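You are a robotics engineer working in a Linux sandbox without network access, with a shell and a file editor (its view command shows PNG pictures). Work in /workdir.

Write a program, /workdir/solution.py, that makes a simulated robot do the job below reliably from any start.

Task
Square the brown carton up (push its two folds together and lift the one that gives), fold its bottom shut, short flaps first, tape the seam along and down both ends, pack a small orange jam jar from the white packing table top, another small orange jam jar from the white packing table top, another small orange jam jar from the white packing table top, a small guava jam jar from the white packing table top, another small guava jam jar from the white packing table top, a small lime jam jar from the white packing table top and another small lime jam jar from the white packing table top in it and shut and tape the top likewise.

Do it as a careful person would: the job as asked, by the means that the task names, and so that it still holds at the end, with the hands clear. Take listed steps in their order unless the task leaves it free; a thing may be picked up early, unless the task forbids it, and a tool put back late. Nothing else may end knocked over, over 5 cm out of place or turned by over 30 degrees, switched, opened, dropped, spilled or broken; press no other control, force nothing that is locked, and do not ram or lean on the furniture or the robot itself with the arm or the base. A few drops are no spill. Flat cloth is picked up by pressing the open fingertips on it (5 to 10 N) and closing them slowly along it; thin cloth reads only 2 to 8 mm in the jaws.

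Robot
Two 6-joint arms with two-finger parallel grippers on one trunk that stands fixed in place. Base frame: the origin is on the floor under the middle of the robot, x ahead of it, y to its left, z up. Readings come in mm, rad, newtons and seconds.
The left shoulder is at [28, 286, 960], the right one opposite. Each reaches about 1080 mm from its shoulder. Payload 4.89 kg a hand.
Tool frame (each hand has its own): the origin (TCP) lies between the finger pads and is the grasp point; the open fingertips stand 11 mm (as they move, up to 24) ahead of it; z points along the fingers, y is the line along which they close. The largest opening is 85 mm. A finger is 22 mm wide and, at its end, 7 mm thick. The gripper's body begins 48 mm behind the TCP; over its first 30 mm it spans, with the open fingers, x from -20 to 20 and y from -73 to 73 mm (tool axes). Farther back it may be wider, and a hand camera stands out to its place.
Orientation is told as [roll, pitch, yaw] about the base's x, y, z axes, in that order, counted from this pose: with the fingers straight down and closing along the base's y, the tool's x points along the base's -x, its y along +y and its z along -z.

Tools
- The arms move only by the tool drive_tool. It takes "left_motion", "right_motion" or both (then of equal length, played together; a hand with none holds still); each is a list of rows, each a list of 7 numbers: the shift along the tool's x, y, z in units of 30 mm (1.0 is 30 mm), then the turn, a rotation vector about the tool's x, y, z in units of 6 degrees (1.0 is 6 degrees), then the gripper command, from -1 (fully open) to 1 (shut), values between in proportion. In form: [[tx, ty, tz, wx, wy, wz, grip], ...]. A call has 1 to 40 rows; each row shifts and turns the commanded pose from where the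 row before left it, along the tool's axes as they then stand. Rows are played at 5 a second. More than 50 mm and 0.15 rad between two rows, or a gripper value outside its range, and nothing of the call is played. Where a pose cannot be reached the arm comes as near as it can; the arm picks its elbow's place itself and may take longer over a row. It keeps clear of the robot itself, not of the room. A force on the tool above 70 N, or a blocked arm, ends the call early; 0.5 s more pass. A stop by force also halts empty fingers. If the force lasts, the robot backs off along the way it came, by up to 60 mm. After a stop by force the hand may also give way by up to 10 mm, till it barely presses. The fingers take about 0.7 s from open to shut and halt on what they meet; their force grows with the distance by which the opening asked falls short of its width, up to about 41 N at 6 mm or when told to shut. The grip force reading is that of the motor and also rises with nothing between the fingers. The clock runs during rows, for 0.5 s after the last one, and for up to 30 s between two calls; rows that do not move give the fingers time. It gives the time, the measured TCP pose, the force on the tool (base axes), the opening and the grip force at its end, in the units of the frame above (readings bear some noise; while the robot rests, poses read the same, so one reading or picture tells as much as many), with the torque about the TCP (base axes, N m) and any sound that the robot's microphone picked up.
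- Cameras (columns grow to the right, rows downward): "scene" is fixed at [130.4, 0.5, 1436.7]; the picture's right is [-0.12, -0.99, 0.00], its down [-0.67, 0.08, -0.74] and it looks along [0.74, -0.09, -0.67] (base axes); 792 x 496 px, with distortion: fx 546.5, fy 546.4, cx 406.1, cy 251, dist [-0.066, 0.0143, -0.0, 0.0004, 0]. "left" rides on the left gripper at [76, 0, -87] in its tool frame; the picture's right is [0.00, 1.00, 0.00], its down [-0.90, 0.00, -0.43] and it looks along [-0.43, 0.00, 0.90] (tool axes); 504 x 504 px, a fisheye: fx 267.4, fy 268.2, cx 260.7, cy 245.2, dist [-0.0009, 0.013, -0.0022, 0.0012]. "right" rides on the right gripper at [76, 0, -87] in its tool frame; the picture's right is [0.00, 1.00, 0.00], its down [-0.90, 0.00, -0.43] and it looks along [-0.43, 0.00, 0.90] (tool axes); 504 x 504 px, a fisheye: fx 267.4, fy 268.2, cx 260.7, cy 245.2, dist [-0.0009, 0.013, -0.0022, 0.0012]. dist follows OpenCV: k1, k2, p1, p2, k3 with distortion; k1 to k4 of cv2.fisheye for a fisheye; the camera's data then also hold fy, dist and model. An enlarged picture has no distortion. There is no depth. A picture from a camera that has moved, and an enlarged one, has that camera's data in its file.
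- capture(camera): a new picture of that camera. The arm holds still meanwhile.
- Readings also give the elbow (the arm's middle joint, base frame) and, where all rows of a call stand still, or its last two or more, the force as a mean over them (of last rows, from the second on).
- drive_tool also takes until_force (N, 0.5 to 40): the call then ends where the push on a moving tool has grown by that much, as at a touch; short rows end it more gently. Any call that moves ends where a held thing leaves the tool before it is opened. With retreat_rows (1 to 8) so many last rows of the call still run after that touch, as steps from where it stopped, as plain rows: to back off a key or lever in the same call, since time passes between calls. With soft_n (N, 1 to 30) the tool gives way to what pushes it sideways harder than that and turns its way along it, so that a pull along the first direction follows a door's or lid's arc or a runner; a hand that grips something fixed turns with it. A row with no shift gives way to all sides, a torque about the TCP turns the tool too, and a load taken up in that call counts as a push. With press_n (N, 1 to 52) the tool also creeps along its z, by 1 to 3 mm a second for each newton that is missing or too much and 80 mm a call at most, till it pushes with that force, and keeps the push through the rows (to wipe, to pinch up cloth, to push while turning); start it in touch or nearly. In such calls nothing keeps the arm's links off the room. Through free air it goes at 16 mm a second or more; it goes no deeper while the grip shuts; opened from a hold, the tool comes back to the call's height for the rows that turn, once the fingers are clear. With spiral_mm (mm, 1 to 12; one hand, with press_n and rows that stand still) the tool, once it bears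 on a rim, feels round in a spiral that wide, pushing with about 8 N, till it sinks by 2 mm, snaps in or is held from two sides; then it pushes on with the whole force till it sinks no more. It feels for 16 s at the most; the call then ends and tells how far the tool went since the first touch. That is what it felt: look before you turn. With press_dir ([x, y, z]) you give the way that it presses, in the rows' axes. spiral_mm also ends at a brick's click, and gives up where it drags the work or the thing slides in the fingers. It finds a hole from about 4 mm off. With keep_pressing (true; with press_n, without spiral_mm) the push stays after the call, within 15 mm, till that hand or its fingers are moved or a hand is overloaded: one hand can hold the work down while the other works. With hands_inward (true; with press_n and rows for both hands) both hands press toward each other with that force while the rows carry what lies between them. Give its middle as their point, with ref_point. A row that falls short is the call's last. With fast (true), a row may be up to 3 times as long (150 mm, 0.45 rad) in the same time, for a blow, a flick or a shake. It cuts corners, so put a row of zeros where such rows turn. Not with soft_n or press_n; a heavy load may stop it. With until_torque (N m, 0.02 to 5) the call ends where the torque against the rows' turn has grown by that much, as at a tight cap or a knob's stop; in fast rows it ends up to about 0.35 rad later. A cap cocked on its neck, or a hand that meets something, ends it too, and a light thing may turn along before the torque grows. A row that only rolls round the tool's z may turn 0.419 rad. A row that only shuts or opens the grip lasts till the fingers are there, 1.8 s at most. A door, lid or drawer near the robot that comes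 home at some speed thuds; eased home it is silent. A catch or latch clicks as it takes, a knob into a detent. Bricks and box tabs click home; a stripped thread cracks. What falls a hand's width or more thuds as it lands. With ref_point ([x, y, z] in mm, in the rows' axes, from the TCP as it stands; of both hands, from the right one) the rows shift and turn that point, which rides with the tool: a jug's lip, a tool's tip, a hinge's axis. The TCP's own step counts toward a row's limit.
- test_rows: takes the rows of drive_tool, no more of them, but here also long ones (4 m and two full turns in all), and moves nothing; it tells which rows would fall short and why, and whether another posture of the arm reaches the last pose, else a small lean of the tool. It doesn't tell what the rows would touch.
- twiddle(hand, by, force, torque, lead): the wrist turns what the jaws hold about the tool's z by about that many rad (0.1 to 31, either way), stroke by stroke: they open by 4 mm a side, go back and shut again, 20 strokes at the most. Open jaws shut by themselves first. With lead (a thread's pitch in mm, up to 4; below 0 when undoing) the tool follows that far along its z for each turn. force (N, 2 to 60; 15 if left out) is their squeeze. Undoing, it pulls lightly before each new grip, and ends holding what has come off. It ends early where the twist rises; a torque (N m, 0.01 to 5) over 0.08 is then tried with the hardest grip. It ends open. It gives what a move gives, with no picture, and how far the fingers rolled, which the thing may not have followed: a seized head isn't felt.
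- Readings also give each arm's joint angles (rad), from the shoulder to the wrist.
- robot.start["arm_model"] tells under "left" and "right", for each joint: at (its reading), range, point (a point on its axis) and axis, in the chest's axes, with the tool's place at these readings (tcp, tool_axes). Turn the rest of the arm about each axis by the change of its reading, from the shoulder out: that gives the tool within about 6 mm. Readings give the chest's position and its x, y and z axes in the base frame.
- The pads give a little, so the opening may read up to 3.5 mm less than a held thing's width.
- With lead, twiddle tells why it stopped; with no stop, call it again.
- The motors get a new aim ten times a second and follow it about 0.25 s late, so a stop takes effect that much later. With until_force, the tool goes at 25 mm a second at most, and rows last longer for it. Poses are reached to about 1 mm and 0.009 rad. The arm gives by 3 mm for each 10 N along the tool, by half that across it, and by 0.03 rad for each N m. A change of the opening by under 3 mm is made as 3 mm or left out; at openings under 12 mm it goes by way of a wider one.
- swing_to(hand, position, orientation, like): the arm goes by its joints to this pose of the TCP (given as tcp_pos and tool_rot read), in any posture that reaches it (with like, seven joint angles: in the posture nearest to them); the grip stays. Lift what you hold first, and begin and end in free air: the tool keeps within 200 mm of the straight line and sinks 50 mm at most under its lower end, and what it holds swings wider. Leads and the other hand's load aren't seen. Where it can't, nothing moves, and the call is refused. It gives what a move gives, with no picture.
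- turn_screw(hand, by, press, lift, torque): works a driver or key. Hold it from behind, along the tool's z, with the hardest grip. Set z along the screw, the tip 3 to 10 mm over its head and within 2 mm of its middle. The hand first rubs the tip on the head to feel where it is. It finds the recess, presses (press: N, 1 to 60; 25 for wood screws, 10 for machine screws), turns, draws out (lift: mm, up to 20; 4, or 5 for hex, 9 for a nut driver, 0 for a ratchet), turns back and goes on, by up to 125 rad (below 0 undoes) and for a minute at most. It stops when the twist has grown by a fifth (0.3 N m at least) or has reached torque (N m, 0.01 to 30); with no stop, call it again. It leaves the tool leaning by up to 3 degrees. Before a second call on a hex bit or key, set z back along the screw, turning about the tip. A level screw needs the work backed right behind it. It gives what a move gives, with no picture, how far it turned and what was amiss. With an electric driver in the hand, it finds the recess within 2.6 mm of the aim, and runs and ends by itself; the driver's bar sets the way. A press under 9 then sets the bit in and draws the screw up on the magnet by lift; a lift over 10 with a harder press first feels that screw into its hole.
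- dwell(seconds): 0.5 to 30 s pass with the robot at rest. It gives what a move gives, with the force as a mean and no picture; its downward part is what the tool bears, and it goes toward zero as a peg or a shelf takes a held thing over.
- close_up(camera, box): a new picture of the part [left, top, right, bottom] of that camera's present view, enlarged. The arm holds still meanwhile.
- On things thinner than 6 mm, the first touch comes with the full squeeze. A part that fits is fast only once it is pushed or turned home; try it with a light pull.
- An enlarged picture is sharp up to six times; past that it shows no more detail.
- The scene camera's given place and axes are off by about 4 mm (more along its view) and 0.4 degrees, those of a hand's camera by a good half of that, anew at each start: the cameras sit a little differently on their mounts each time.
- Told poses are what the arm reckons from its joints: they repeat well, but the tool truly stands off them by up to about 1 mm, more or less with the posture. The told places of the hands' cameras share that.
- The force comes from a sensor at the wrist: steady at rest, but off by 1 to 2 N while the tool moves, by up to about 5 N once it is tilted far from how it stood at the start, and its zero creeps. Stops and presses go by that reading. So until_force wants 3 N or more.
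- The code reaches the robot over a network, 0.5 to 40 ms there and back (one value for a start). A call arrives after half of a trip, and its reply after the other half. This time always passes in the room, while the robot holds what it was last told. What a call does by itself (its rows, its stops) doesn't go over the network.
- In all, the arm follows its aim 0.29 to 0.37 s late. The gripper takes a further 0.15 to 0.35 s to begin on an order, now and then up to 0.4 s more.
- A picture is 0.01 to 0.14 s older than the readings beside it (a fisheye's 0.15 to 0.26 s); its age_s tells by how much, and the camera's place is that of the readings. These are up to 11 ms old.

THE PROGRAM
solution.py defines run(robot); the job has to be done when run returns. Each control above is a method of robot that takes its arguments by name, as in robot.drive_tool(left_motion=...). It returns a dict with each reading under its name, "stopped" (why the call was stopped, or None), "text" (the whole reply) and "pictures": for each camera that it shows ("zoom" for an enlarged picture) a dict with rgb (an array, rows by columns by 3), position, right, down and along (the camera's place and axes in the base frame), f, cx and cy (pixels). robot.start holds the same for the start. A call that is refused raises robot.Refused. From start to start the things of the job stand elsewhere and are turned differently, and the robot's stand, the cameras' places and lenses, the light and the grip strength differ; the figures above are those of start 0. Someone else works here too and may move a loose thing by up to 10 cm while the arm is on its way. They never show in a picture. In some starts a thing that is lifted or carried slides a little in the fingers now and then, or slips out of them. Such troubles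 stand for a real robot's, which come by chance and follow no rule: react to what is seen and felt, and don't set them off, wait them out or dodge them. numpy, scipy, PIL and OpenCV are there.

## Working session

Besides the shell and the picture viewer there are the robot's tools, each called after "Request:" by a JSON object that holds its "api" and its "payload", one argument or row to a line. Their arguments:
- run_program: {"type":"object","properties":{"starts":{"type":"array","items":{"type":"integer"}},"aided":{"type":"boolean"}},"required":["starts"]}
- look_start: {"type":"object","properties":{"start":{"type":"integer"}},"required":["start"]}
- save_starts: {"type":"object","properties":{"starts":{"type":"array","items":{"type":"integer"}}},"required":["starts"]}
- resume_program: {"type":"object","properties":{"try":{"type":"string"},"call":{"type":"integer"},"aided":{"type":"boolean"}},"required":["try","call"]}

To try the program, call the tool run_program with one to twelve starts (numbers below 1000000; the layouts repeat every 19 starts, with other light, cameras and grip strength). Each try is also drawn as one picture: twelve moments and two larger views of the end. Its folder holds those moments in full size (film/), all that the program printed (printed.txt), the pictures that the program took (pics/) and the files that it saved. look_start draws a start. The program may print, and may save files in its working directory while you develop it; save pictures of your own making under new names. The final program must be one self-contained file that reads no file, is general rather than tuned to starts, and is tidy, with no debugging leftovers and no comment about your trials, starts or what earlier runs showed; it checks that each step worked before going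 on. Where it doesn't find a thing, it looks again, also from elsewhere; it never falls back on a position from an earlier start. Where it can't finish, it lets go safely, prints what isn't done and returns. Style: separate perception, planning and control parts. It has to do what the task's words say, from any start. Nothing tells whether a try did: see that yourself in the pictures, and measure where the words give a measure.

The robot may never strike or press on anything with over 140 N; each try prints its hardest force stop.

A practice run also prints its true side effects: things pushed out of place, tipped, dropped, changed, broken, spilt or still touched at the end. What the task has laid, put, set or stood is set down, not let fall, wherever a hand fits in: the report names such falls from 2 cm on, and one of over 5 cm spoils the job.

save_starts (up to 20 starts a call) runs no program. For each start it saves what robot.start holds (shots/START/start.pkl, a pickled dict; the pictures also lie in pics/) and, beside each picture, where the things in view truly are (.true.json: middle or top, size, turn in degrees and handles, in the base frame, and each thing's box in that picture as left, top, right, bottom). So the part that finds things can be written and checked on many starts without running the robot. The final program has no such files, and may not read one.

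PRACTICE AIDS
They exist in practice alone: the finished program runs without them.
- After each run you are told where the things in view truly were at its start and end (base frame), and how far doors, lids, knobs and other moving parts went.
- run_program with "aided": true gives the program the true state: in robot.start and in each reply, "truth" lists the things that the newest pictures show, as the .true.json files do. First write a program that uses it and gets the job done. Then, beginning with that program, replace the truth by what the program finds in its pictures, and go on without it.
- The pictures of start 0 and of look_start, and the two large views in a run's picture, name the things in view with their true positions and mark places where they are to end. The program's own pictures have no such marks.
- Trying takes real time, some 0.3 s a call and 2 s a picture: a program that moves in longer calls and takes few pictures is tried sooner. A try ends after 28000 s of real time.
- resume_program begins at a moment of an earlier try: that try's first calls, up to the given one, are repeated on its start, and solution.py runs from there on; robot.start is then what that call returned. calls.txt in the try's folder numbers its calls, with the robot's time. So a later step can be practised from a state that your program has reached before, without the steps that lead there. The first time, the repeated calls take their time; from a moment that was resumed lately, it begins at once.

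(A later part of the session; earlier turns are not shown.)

```bash
cd /workdir; cat runs/060_start78/printed.txt | head -40; ls runs/060_start78/film
```

```text
Trying again, as a long flap does not feel shut.
Trying again, as there is no room to fold the right flap.
Trying again, as there is no room to fold the right flap.
Trying again, as there is no room to fold the right flap.
Given up, as there is no room to fold the right flap. Not done: fold the bottom shut and tape it; turn the carton over; open the top flaps; pack jar 1 (orange); pack jar 2 (orange); pack jar 3 (orange); pack jar 4 (guava); pack jar 5 (guava); pack jar 6 (lime); pack jar 7 (lime); fold the top shut and tape it; leave the tape gun in its place.
00_0s.png
01_31s.png
02_63s.png
03_77s.png
04_89s.png
05_119s.png
06_136s.png
07_157s.png
08_186s.png
09_213s.png
10_251s.png
11_286s.png
```

View /workdir/runs/060_start78/film.png

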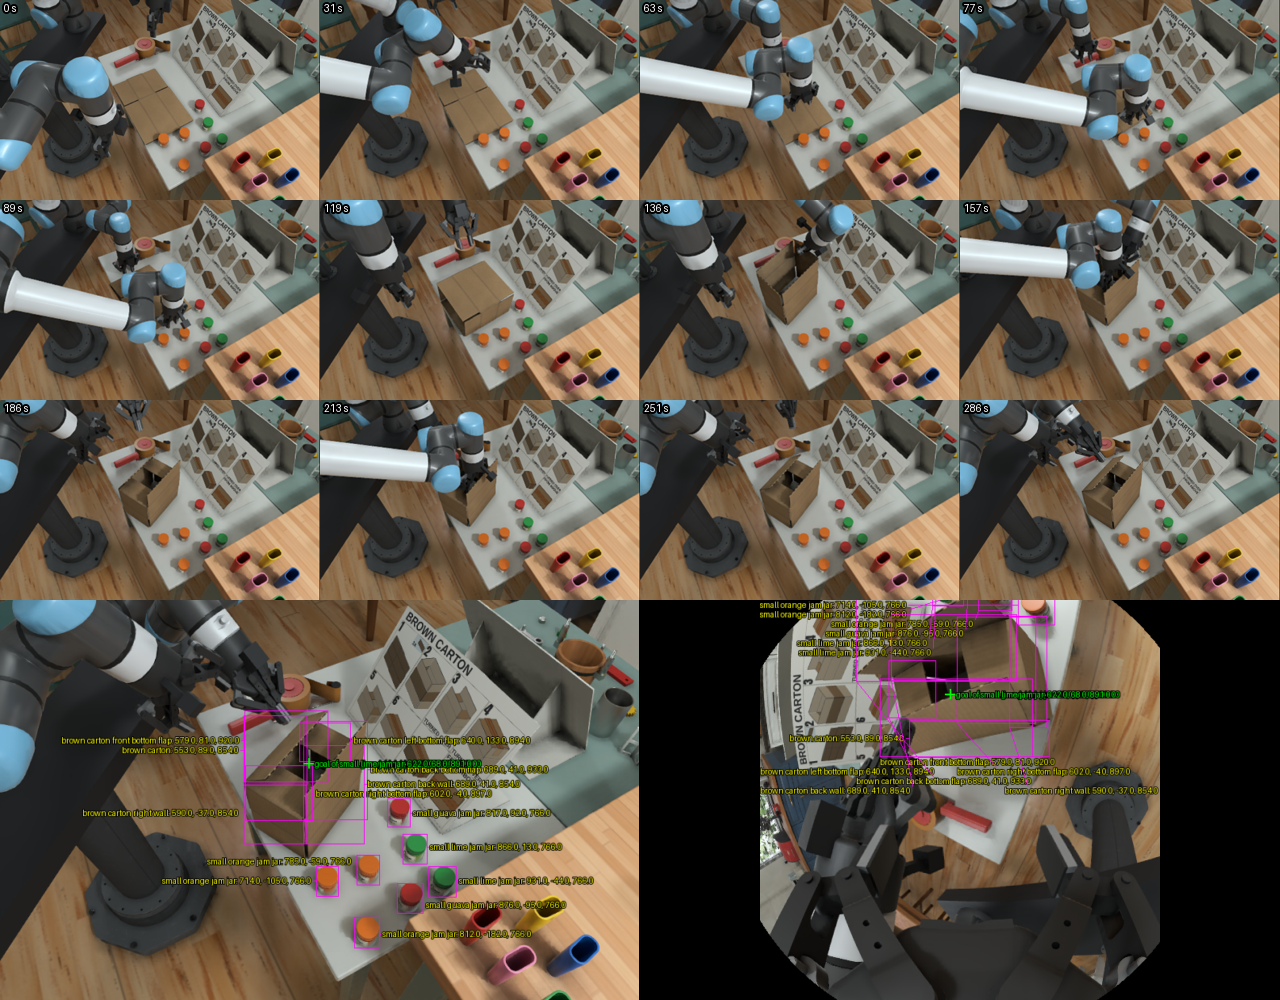

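```bash
cd /workdir; cat src/p7_job.py
```

```text
# ----------------------------------------------------------------------------
# The job: its steps, each with its check
# ----------------------------------------------------------------------------

class Job:
    TRIES = 4
    FIRM, VAGUE = (1.0, 1, 1, 1, 1), (8.0, 12, 12, 12, 12)     # how well the corner and the upper flaps are known

    def __init__(self, hands):
        self.hands, self.room = hands, Room(hands.chest())
        self.scene, self.mover, self.layout = Scene(hands, self.room), Mover(hands, self.room), Layout(self.room)
        self.outcomes = []            # how the carton may be left if the step at hand breaks off
        self.site = None              # where the standing carton has room to be worked on
        self.gun_home = None          # where the gun belongs, for as long as it is away from there
        self.kind = self.grip = None  # the kind of the jar taken last; the grip on it, or on the gun
        self.strips = 0               # how many have been begun on the seam at hand

    def steps(self):
        return [('find the things', self.survey),
                ('square the carton up', self.square),
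                ('stand the carton bottom up', self.stand),
                ('fold the bottom shut and tape it', self.close),
                ('turn the carton over', self.turn_over),
                ('open the top flaps', self.spread),
                *[(f'pack jar {i + 1} ({kind})', functools.partial(self.pack, kind, slot))
                  for i, (kind, slot) in enumerate(zip(JAR_ORDER, JAR_SLOTS))],
                ('fold the top shut and tape it', self.close),
                ('leave the tape gun in its place', self.tidy)]

    def persist(self, step):
        """Do a step; after a mishap, get the hands free, look how things stand and do it again."""
        self.outcomes, self.strips = [], 0
        for attempt in range(self.TRIES + 1):
            try:
                if attempt and step != self.survey:
                    self.let_go()
                    self.observe(*self.outcomes, loose=self.VAGUE)
                return step()
            except Trouble as trouble:
                if attempt == self.TRIES:
                    raise
                self.report(trouble)

    def report(self, trouble):
        print(f'Trying again, as {trouble}.')

    def let_go(self):
        """Put down what the hands hold, and draw them back."""
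        hands = self.hands
        if 'left' in hands.held and not hands.held['left']:
            hands.move({'left': shift(z=-40) @ hands.aim('left')}, until_force=6)
            hands.release('left', 40)
        self.mover.withdraw(self.scene.carton.top[2, 3])
        if 'left' in hands.held:
            self.return_gun()
        if 'right' in hands.held:
            self.set_aside()

    # Looking

    def survey(self):
        """Find the table from high up, then the things on it; its height by touch, and how the cameras sit."""
        scene = self.scene
        views = self.find_table()
        scene.survey(views, 20)
        for left, right, roll in (((260, 180), (620, 190), 120), ((150, 200), (500, 200), -240)):
            views += self.look({'left': vec(*left, 0), 'right': vec(*right, 30)}, roll=roll)
            scene.survey(views, 20)
        scene.reframe(shift(z=self.feel_table(barest_spots(views))), views)
        views = scene.calibrate(views, scene.survey(views, 0.01))
        doubts = scene.survey(views, 0.01)
        for left, right in (((350, 200), (650, 280)), ((120, 120), (560, 100)), ((200, 300), (450, 300))):
            if doubts:
                views = views[-2:] + self.look({'left': vec(*left, 0), 'right': vec(*right, 30)})
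                doubts = scene.survey(views, 0.01)
        if doubts:
            raise Trouble(f'these are not found: {", ".join(doubts)}')

    def look(self, targets, **how):
        """Views of these points, one from each hand that is named."""
        self.mover.look(targets, **how)
        return [self.scene.view(h) for h in targets]

    def find_table(self):
        """Returns the views in which it was found."""
        scene, hands = self.scene, self.hands
        scene.start_afresh()
        views = [scene.view(camera) for camera in ('scene', *HANDS)]
        hands.move({h: shift(z=max(350 - hands.aim(h)[2, 3], 0)) @ hands.aim(h) for h in HANDS})
        for left, right in (((680, 150), (620, -330)), ((550, 400), (700, -100)), ((600, -100), (450, -550))):
            views += self.look({'left': vec(*left, 0), 'right': vec(*right, 0)}, distance=500)
            if scene.find_table(views):
                return views
        raise Trouble('the packing table is not found')

    def feel_table(self, spots):
        """The height of the table's top."""
        plan = self.mover.begin([plan for h in HANDS for plan in feel_plans(h, spots)], 'feel the table')
        if not self.hands.play(plan, 'lower', 'touch'):
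            raise Trouble('the table is not felt')
        (hand,) = plan.gaps
        height = self.hands.pose(hand)[2, 3] - tip_length(self.hands.gap(hand))
        self.hands.play(plan, 'leave')
        return height

    def observe(self, *guesses, loose=FIRM, free=HANDS):
        """Look at the carton with the hands that are free, from elsewhere too if it is like none of the guesses."""
        guesses, views = guesses or [self.scene.carton], []
        self.scene.update(carton=guesses[0])
        self.room.solids['carton'] = [solid for guess in guesses for solid in guess.solids()]
        for off, least in (((0, 0, 0), CERTAIN), ((60, 60, 60), CERTAIN), ((-60, -40, 100), SURE)):
            views += self.look(dict.fromkeys(free, guesses[0].middle[:3, 3] + off))
            if self.scene.see_carton(views, guesses, loose, least):
                self.scene.see_jars(views)
                self.outcomes = [] if free == HANDS else self.outcomes
                return views
        raise Trouble('the carton is not found as it should be')

    def approach(self, plans, what):
        """Bring the hands to the start of a step on the carton; if it has been moved meanwhile, plan anew."""
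        doubted = None
        for _ in range(self.TRIES):
            place, plan = self.scene.carton.place, self.mover.begin(plans(self.scene.carton), what)
            if self.scene.carton_stayed([self.scene.view(camera) for camera in (*plan.gaps, 'scene')]):
                return plan
            if doubted is not None and apart(doubted, place) < 6:
                return plan
            doubted = place
            self.observe()
        raise Trouble('the carton does not stay in its place')

    # Squaring and standing the carton

    def square(self):
        hands = self.hands
        if self.scene.carton.corner > 70:
            return
        if self.scene.carton.corner < 12:
            self.slide_clear()
        plan = self.approach(lambda carton: square_plans(carton.place, carton.corner), 'square the carton')
        flat, slack = self.scene.carton, 0.0
        hands.play(plan, 'lower', 'beside')
        if flat.corner < 12:
            if not hands.play(plan, 'touch'):
                raise Trouble('the folds are not felt')
            slack = (inv(flat.place) @ (plan.notes['on'] - hands.aim('right')))[0, 3]
        squared = flat.but(place=plan.notes['end'], corner=84)
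        self.outcomes = [flat, squared, flat.but(corner=15), flat.but(place=blend(flat.place, squared.place, 0.5), corner=35)]
        hands.play(square_plan(flat.place, flat.corner, plan.notes['spins'], slack), 'push', 'open', 'bend', 'leave')
        self.observe(squared, loose=(8, 2, 2, 2, 2))
        if self.scene.carton.corner <= 70:
            raise Trouble('the carton does not stay open')

    def slide_clear(self):
        """Slide the flat carton to where the hands have room at both its folds."""
        goal, margin = self.layout.squaring_place(self.scene.carton.place)
        if goal is None:
            raise Trouble('there is no room to square the carton')
        for _ in range(self.TRIES):
            if self.room.best(square_plans(self.scene.carton.place))[1] > margin - 4:
                return
            self.hands.play(self.approach(lambda carton: slide_plans(carton.place, goal), 'slide the carton'))
            self.observe(self.scene.carton.but(place=goal))

    def stand(self):
        hands, carton = self.hands, self.scene.carton
        place, _ = self.layout.bottom_place(carton.lying, carton.corner, self.scene.gun)
        if place is None:
            raise Trouble('there is no room to fold the bottom')
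        self.site = place
        if carton.pitch is not None and apart(carton.place, place) < 20:
            return
        plan = self.approach(lambda c: self.layout.standing(c.lying, place, c.corner)[:1], 'stand the carton')
        hands.play(plan, 'reach')
        if not hands.take('left', (1, 9)):
            hands.release('left', 50)
            raise Trouble('the flap is not in the hand')
        standing, midway = Carton(place, 0, STANDING_CORNER), blend(carton.place, place, 0.5)
        self.outcomes = [carton, standing, standing.but(place=midway), carton.but(place=midway), carton.but(place=place)]
        hands.play(plan, 'turn', 'set')
        hands.release('left', 40)
        hands.play(plan, 'leave')
        self.observe(standing, loose=(5, 3, 3, 3, 3))
        if apart(self.scene.carton.place, place) > 40:
            raise Trouble('the carton does not stand where it should')

    def restore(self):
        """If the carton has been moved off its site, bring it back, as long as its upper flaps are still straight."""
        carton = self.scene.carton
        if apart(carton.place, self.site) > 40 and np.abs(carton.upper).max() < 20:
            bring = self.turn_over if carton.lower == SHUT else self.stand
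            bring()

    # Folding and taping

    def close(self):
        """Fold the upper flaps and tape them; a strip that does not look or sound whole gets another over it."""
        self.tidy()
        self.restore()
        holder = self.fold()
        top, pressing = self.scene.carton.top, self.hands.aim('right')
        self.take_gun(busy=True)
        if not np.allclose(self.hands.aim('right'), pressing):
            self.hands.move({'right': pressing}, speed=20)
        heard = self.lay_tape(top, holder)
        self.hands.play(holder, 'leave')
        self.return_gun()
        seen = self.look_at_tape()
        if not (seen and heard or seen and self.strips > 1 or heard and self.strips > 2):
            raise Trouble('the tape does not run from end to end')

    def look_at_tape(self):
        """Tells whether it shows along the seam and on both ends."""
        views = self.observe(*self.outcomes, loose=(1, 1, 1, 4, 4))
        if min(self.scene.carton.upper[2:]) < 80:
            raise Trouble('the flaps do not stay shut')
        top = self.scene.carton.top
        ends = {h: apply(top, vec(side * OUTSIDE[0], 0, -20)) for h, side in zip(HANDS, (1, -1))}
        return shows_tape(views + self.look(ends, sources={h: 2 * end - top[:3, 3] for h, end in ends.items()}), top)

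    def expect(self, upper):
        """Note how the upper flaps would come to rest if the hands left them now, unless tape holds them."""
        self.outcomes = [self.scene.carton.but(upper=angles) for angles in [SHUT] * bool(self.strips) + [upper]]

    def fold(self):
        """Fold the upper flaps, the short ones first; the right hand stays on the long ones. Returns its plan."""
        hands, mover, scene = self.hands, self.mover, self.scene
        opened = max(0.0, -min(scene.carton.upper)) if scene.carton.lower == SHUT else 0.0
        short, (right, left) = None, scene.carton.upper[2:]
        if left < 30:
            short = self.approach(lambda carton: short_flap_plans(carton.top, opened), 'fold the short flaps')
            self.expect((60, 60, right, left))
            hands.play(short, 'lower', 'fold', 'bridge', 'leave')
            self.observe(scene.carton.but(upper=(97, 97, right, left)), loose=(3, 1, 1, 4, 4), free=['left'])
        press = mover.begin(left_flap_plans(scene.carton.top, opened), 'fold the left flap', bool(short))
        hands.play(press, 'lower', 'fold')
        self.feel_flap('left', -10)
        hands.play(press, 'press')
        self.feel_flap('left', 4)
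        self.expect((*SPRUNG[:2], right, SPRUNG[3]))
        if short:
            hands.play(short, 'release')
        scene.update(carton=scene.carton.but(upper=(90, 90, right, 90)))
        holder = mover.begin(right_flap_plans(scene.carton.top, opened), 'fold the right flap', True)
        self.expect(SPRUNG)
        hands.play(holder, 'lower', 'fold', 'hold')
        hands.play(press, 'leave')
        self.feel_flap('right', 3)
        self.observe(scene.carton.but(upper=SHUT, corner=89), loose=(2, 1, 1, 1, 1), free=['left'])
        return holder

    def feel_flap(self, hand, least):
        """A shut flap pushes the hand up with some newtons: with more it is jammed, with less it has been missed."""
        if not least < self.hands.force(hand)[2] < 28:
            raise Trouble('a long flap does not feel shut')

    def find_gun(self):
        """Look for the gun: round where it was last known, then round where it lay at first."""
        scene = self.scene
        last = shift(*self.hands.lost.pop('left')[:2]) if 'left' in self.hands.lost else scene.gun
        for guess in filter(lambda g: g is not None, (last, self.gun_home, shift(150, 200), shift(330, 200))):
            if scene.see_gun(self.look({'left': guess[:3, 3]}), guess, (160, 160, 180)):
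                return
        raise Trouble('the gun is not found')

    def take_gun(self, busy=False):
        scene = self.scene
        for _ in range(self.TRIES):
            expected = scene.gun
            self.mover.begin([gun_plan(expected)], 'take the gun', busy)
            try:
                if not scene.see_gun([scene.view('left')], expected):
                    self.find_gun()
                elif apart(scene.gun, expected) < 15 and self.lift_gun():
                    return
            except Dropped:
                self.hands.move({'left': shift(z=60) @ self.hands.aim('left')})
                self.find_gun()
        raise Trouble('the gun is not in the hand')

    def lift_gun(self):
        """Tells whether it is in the hand."""
        hands, scene, plan = self.hands, self.scene, gun_plan(self.scene.gun)
        hands.move(plan.start)
        if not hands.play(plan, 'reach') and hands.take('left', (19, 26), carried(GUN_GRIP, GUN_PARTS)):
            self.gun_home, self.grip = scene.gun if self.gun_home is None else self.gun_home, GUN_GRIP
            scene.update(gun=None)
            hands.play(plan, 'lift')
            return True
        hands.release('left', 55)
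        hands.move(plan.start)
        return False

    def drag_gun(self, goal):
        hands = self.hands
        plan = self.mover.begin(drag_plans(self.scene.gun, goal), 'drag the gun')
        hands.play(plan, 'reach')
        hands.grip({'left': 0}, 2)
        try:
            hands.play(plan, 'drag')
        finally:
            hands.release('left', 44)
        hands.play(plan, 'leave')
        self.scene.update(gun=goal)
        self.find_gun()

    def measure_gun(self):
        """Find how the gun sits in the hand now."""
        grip, sure = find_gun_in_hand(self.scene.view('left'), self.hands.pose('left'), self.grip)
        if sure >= SURE:
            self.grip, self.hands.held['left'] = grip, carried(grip, GUN_PARTS)
        return sure >= SURE

    def return_gun(self):
        hands, home = self.hands, self.gun_home
        self.mover.travel({'left': shift(z=60) @ home @ self.grip})
        self.measure_gun()
        hands.move({'left': [shift(z=60) @ home @ self.grip, shift(z=14) @ home @ self.grip]}, speed=80)
        hands.move({'left': shift(z=-8) @ home @ self.grip}, speed=15, until_force=3)
        hands.release('left', 55)
        self.scene.update(gun=home)
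        hands.move({'left': hands.aim('left') @ shift(z=-90)})
        if self.scene.see_gun([self.scene.view('left')], home) and apart(self.scene.gun, home) < 30:
            self.gun_home = None

    def tidy(self):
        """Bring the gun to its place, unless it has been seen there."""
        if self.gun_home is not None:
            self.find_gun()
        if self.gun_home is not None and apart(self.scene.gun, self.gun_home) > 30:
            if self.room.margin(gun_plan(self.scene.gun)) < 0:
                self.drag_gun(self.layout.gun_spot(self.scene.gun))
            self.take_gun()
            self.return_gun()
            if self.gun_home is not None:
                raise Trouble('the gun does not lie in its place')

    def lay_tape(self, top, holder):
        """One strip from the near wall to the far one; tells whether it was heard to stick on both and to be cut."""
        hands = self.hands
        hands.play(self.mover.begin([tape_plan(top, self.grip).until('near')], 'tape', True), 'back')
        if not self.measure_gun():
            raise Trouble('the gun does not sit well in the hand')
        hands.play(tape_plan(top, self.grip), 'near')
        free, hands.heard, self.strips = hands.force('left'), '', self.strips + 1
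        self.expect(SPRUNG)
        inward = self.press_roller(top, 'on', free)
        hands.play(tape_plan(inward @ top, self.grip), 'up')
        began = hands.heard.count('rip') > 1
        top = self.press_roller(inward @ top, 'top', free) @ top
        hands.play(tape_plan(inward @ top, self.grip), 'join')
        hands.play(holder, 'aside')
        hands.play(tape_plan(top, self.grip), 'along', 'over')
        hands.heard = ''
        plan = tape_plan(self.press_roller(top, 'round', hands.force('left')) @ top, self.grip)
        hands.play(plan, 'down')
        for tilt in CUT_TILTS:
            if 'snap' not in hands.heard:
                hands.play(plan, f'cut {tilt}')
        hands.play(plan, 'leave')
        return began and 'rip' in hands.heard and 'snap' in hands.heard

    def press_roller(self, top, stroke, free):
        """Set the roller's push on one face right by feel; returns the shift of top with which the plans give that push.

        Once the tape is heard to stick, the push is not made so hard that the gun pries the jaws open."""
        hands, (tilt, normal, wanted) = self.hands, ROLLER_PUSHES[stroke]
        outward, gap, depth, most = top[:3, :3] @ (normal[0], 0, normal[1]), hands.gap('left'), 0.0, wanted + 1.5
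        for attempt in range(self.TRIES + 1):
            hands.play(tape_plan(pose(-depth * outward) @ top, self.grip), stroke)
            lack, stuck = wanted - (hands.force('left') - free) @ outward, 'rip' in hands.heard
            if not stuck and lack < 0.6:
                lack += most - wanted
            if attempt == self.TRIES or lack > -1.5 and (lack < 0.6 + 0.5 * stuck or stuck and hands.gap('left') > gap + 1):
                break
            depth += np.clip(lack * (roller_give(tilt, normal) @ normal), -4, 4)
        return pose(-depth * outward)

    # Turning the carton over and opening its top

    def turn_over(self):
        goal, _ = self.layout.top_place(self.scene.gun, [place for _, place in self.scene.jars])
        if goal is None:
            raise Trouble('there is no room to pack the carton')
        self.site = goal
        for _ in range(2 * self.TRIES):
            carton = self.scene.carton
            if carton.lower == SHUT and apart(carton.place, goal) < 15:
                return
            carry = self.layout.turning(carton.place, 180 if carton.lower == SHUT else carton.pitch, goal)
            if carry is None:
                break
            plan = self.approach(lambda c: self.layout.carrying(Carry(c.place, carry.goal, carry.pitches))[:1], 'carry the carton')
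            pitch, midway = carry.pitches[1], blend(carry.start, carry.goal, 0.5)
            after = Carton(carry.goal, lower=SHUT) if abs(pitch) == 180 else Carton(carry.goal, pitch, upper=SHUT)
            self.outcomes = [carton, after, after.but(place=midway), carton.but(place=midway)]
            self.hands.play(plan)
            self.observe(after)
        raise Trouble('there is no room to turn the carton over')

    def spread(self):
        self.restore()
        for pair in SPREAD_PAIRS:
            def narrow():
                return max(angle for flap, angle in zip(FLAPS, self.scene.carton.upper) if flap in pair) > -35

            if narrow():
                upper = [-SPREAD_REST if flap in pair else angle for flap, angle in zip(FLAPS, self.scene.carton.upper)]
                plan = self.approach(lambda carton: spread_plans(carton.top, pair), 'open the top flaps')
                self.outcomes = [self.scene.carton.but(upper=tuple(upper)), self.scene.carton]
                self.hands.play(plan)
                self.observe(*self.outcomes, loose=(1, 8, 8, 8, 8))
            if narrow():
                raise Trouble('the top flaps do not stay open')

    # Packing

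    def pack(self, kind, slot):
        hands, scene = self.hands, self.scene
        if 'right' in hands.lost and not self.retrieve():
            return
        self.take_jar(kind)
        if self.grip[2, 2] > -0.99:
            self.take_jar(kind, self.set_aside())
        self.grip = JAR_UPRIGHT
        self.mover.begin(pack_plans(scene.carton.top, slot), 'pack a jar')
        self.observe(loose=(1, 4, 4, 4, 4), free=['left'])
        self.measure_jar()
        plan = self.mover.begin(pack_plans(scene.carton.top, slot, self.grip), 'pack a jar')
        self.set_down(plan)
        foot = plan.notes['foot'][:3, 3]
        if not scene.shows_jar(scene.view('right'), foot):
            hands.lost['right'] = foot
            raise Trouble('the jar is not seen in its place')

    def take_jar(self, kind, near=None):
        """Take a standing jar of this kind, the one nearest to near if that is given."""
        hands, mover, scene = self.hands, self.mover, self.scene
        sought = itertools.cycle(((620, 190), (450, 280), (680, 330), (300, 200), (560, 80)))
        missed = []

        def misses(place):
            return sum(np.linalg.norm(place - other) < 12 for other in missed)

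        for _ in range(3 * self.TRIES):
            source = self.room.arms['right'].place if near is None else near
            places = sorted((p for k, p in scene.jars if k == kind), key=lambda p: np.linalg.norm(p - source))
            places = [p for p in places if misses(p) < 2]
            if not places:
                self.look_for_jars(vec(*next(sought), 30))
                continue
            place, plan, margin = self.layout.easiest_pick(places if near is None else places[:1], [p for _, p in scene.jars],
                                                           heading(hands.aim('right') @ turn(DOWN)))
            if margin < mover.LEAST:
                raise Trouble('there is no room to take a jar')
            mover.begin([plan.until('start')], 'take a jar')
            seen = [jar for jar in scene.see_jars([scene.view('right')]) if np.linalg.norm(jar[1] - place) < 12]
            seen += [(kind, place)] * misses(place)           # a jar that leans shows from farther off only
            scene.forget(place)
            if seen and seen[0][0] == kind:
                plan = pick_plan(shift(*seen[0][1]), **plan.notes)
                if self.room.margin(plan) < min(margin - 3, -2):
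                    scene.update(jars=scene.jars + seen[:1])
                    continue
                if self.pick(kind, plan):
                    return
            missed.append(place)
            self.look_for_jars(place)
        self.kind, hands.lost['right'] = kind, missed[-1] if missed else vec(*next(sought), 0)
        raise Trouble(f'no standing {kind} jar could be taken')

    def look_for_jars(self, target):
        self.scene.see_jars(self.look({'right': target}))

    def pick(self, kind, plan):
        """Tells whether the jar is in the hand."""
        hands = self.hands
        hands.move(plan.start)
        if not hands.play(plan, 'reach') and hands.take('right', (36, 45), jar_parts(plan.notes['grip'])):
            self.kind, self.grip = kind, plan.notes['grip']
            hands.play(plan, 'lift')
            return True
        hands.release('right', 64)
        hands.move(plan.start)
        return False

    def measure_jar(self):
        """Find where the upright jar hangs in the hand now."""
        grip, sure = find_jar_in_hand(self.scene.view('right'), self.hands.pose('right'), JAR_UPRIGHT)
        if sure >= SURE and grip[2, 2] > -cos(10):
            self.grip = grip
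            raise Trouble('the jar has turned in the hand')
        if sure >= SURE:
            self.grip = shift(*(20 * UP - apply(JAR_UPRIGHT @ inv(grip), 20 * UP))) @ JAR_UPRIGHT

    def set_down(self, plan):
        """Lower the held jar and let go of it, unless it meets something on the way."""
        hands = self.hands
        hands.play(plan, 'lower', 'set')
        if hands.pose('right')[2, 3] > plan.notes['at'][2, 3] + 12:
            hands.move(plan.start)
            raise Trouble('the jar has met something')
        hands.release('right', 49)
        hands.play(plan, 'leave')

    def set_aside(self):
        """Put the held jar on a free spot of the table, standing if that can be done; returns the spot."""
        plan = self.mover.begin(self.layout.jar_spot(self.grip, self.hands.aim('right')[:3, 3]), 'set a jar aside')
        self.set_down(plan)
        foot = plan.notes['foot']
        if foot[2, 2] > 0.5:
            self.scene.update(jars=self.scene.jars + [(self.kind, foot[:3, 3])])
        else:
            self.hands.lost['right'] = foot[:3, 3]
        return foot[:3, 3]

    def retrieve(self):
        """Find the jar that has left the hand and have it stand on the table; tells False if it is in the carton."""
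        hands, mover, scene = self.hands, self.mover, self.scene
        for _ in range(self.TRIES):
            foot = self.find_lost_jar(hands.lost['right'] * (1, 1, 0))
            if foot is None or foot[2, 2] > 0.5:
                del hands.lost['right']
                scene.update(jars=scene.jars + ([] if foot is None else [(self.kind, foot[:3, 3])]))
                return foot is not None
            hands.lost['right'] = foot[:3, 3]
            righting = self.room.best(lying_pick_plans(foot, RIGHTING))[1] > 0
            grip = mover.begin(lying_pick_plans(foot, RIGHTING + RELAYING * (not righting)), 'take a lying jar').notes['grip']
            seen = scene.see_loose_jar(scene.view('right'), foot[:3, 3], 70)
            foot = foot if seen is None else seen
            if np.linalg.norm((foot @ grip - hands.aim('right') @ shift(z=70)) * (50, 50, 50, 1)) < 25:
                if self.pick(self.kind, pick_plan(foot, grip)):
                    del hands.lost['right']
                    self.set_aside()
                if 'right' not in hands.lost:
                    return True
        raise Trouble('the jar that slipped could not be stood up')

    def find_lost_jar(self, near):
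        """The frame of its foot; None if it left the hand over the carton and is nowhere on the table."""
        scene = self.scene
        over = (np.abs(apply(inv(scene.carton.place), near)[:2]) < OUTSIDE).all()
        scene.forget(near)
        for target, reach in ((near, 130), (vec(600, 200, 0), 230), (vec(350, 200, 0), 230)):
            foot = scene.see_loose_jar(*self.look({'right': target}), target, reach)
            if foot is not None:
                return foot
        if not over:
            raise Trouble('the jar that slipped is not found')
        return None


def run(robot):
    job = Job(Hands(robot))
    steps = job.steps()
    for i, (_, step) in enumerate(steps):
        try:
            job.persist(step)
        except Exception as trouble:
                job.let_go()
            print(f'Given up, as {trouble}. Not done: {"; ".join(name for name, _ in steps[i:])}.')
            return
    print('The carton is packed and taped.')
```

```bash
cd /workdir; sed -n 70,135p runs/060_start78/calls.txt; ls runs/060_start78/pics | grep png | tail -25
```

```text
70 147.7 s capture
71 151.3 s drive_tool
72 155.3 s drive_tool
73 157.2 s drive_tool
74 158.7 s drive_tool
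75 161.4 s drive_tool
76 161.4 s capture
77 165.9 s drive_tool
78 165.9 s test_rows
79 169.2 s drive_tool
80 173.8 s drive_tool
81 175.1 s drive_tool
82 178.9 s drive_tool
83 183.0 s drive_tool
84 186.3 s drive_tool
85 186.3 s capture
86 186.4 s capture
87 190.8 s drive_tool
88 190.9 s test_rows
89 190.9 s capture
90 190.9 s capture
91 191.0 s capture
92 194.6 s drive_tool
93 198.7 s drive_tool
94 200.5 s drive_tool
95 202.0 s drive_tool
96 204.8 s drive_tool
97 204.8 s capture
98 209.4 s drive_tool
99 209.4 s test_rows
100 212.7 s drive_tool
101 217.4 s drive_tool
102 218.6 s drive_tool
103 220.3 s drive_tool
104 224.7 s drive_tool
105 228.7 s drive_tool
106 231.7 s drive_tool
107 231.7 s capture
108 231.8 s capture
109 234.4 s drive_tool
110 234.4 s test_rows
111 237.7 s drive_tool
112 242.4 s drive_tool
113 243.6 s drive_tool
114 248.0 s drive_tool
115 250.9 s drive_tool
116 250.9 s capture
117 251.0 s capture
118 253.5 s drive_tool
119 253.5 s test_rows
120 256.8 s drive_tool
121 261.5 s drive_tool
122 262.7 s drive_tool
123 267.1 s drive_tool
124 270.0 s drive_tool
125 270.0 s capture
126 270.0 s capture
127 272.6 s drive_tool
128 272.6 s test_rows
129 275.8 s drive_tool
130 280.4 s drive_tool
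131 281.7 s drive_tool
132 286.1 s drive_tool
040_left.png
041_right.png
042_scene.png
060_left.png
061_right.png
066_left.png
067_scene.png
078_left.png
079_right.png
082_left.png
083_right.png
084_scene.png
091_left.png
103_left.png
104_right.png
107_left.png
108_right.png
109_scene.png
116_left.png
128_left.png
129_right.png
139_left.png
140_right.png
149_left.png
150_right.png
```

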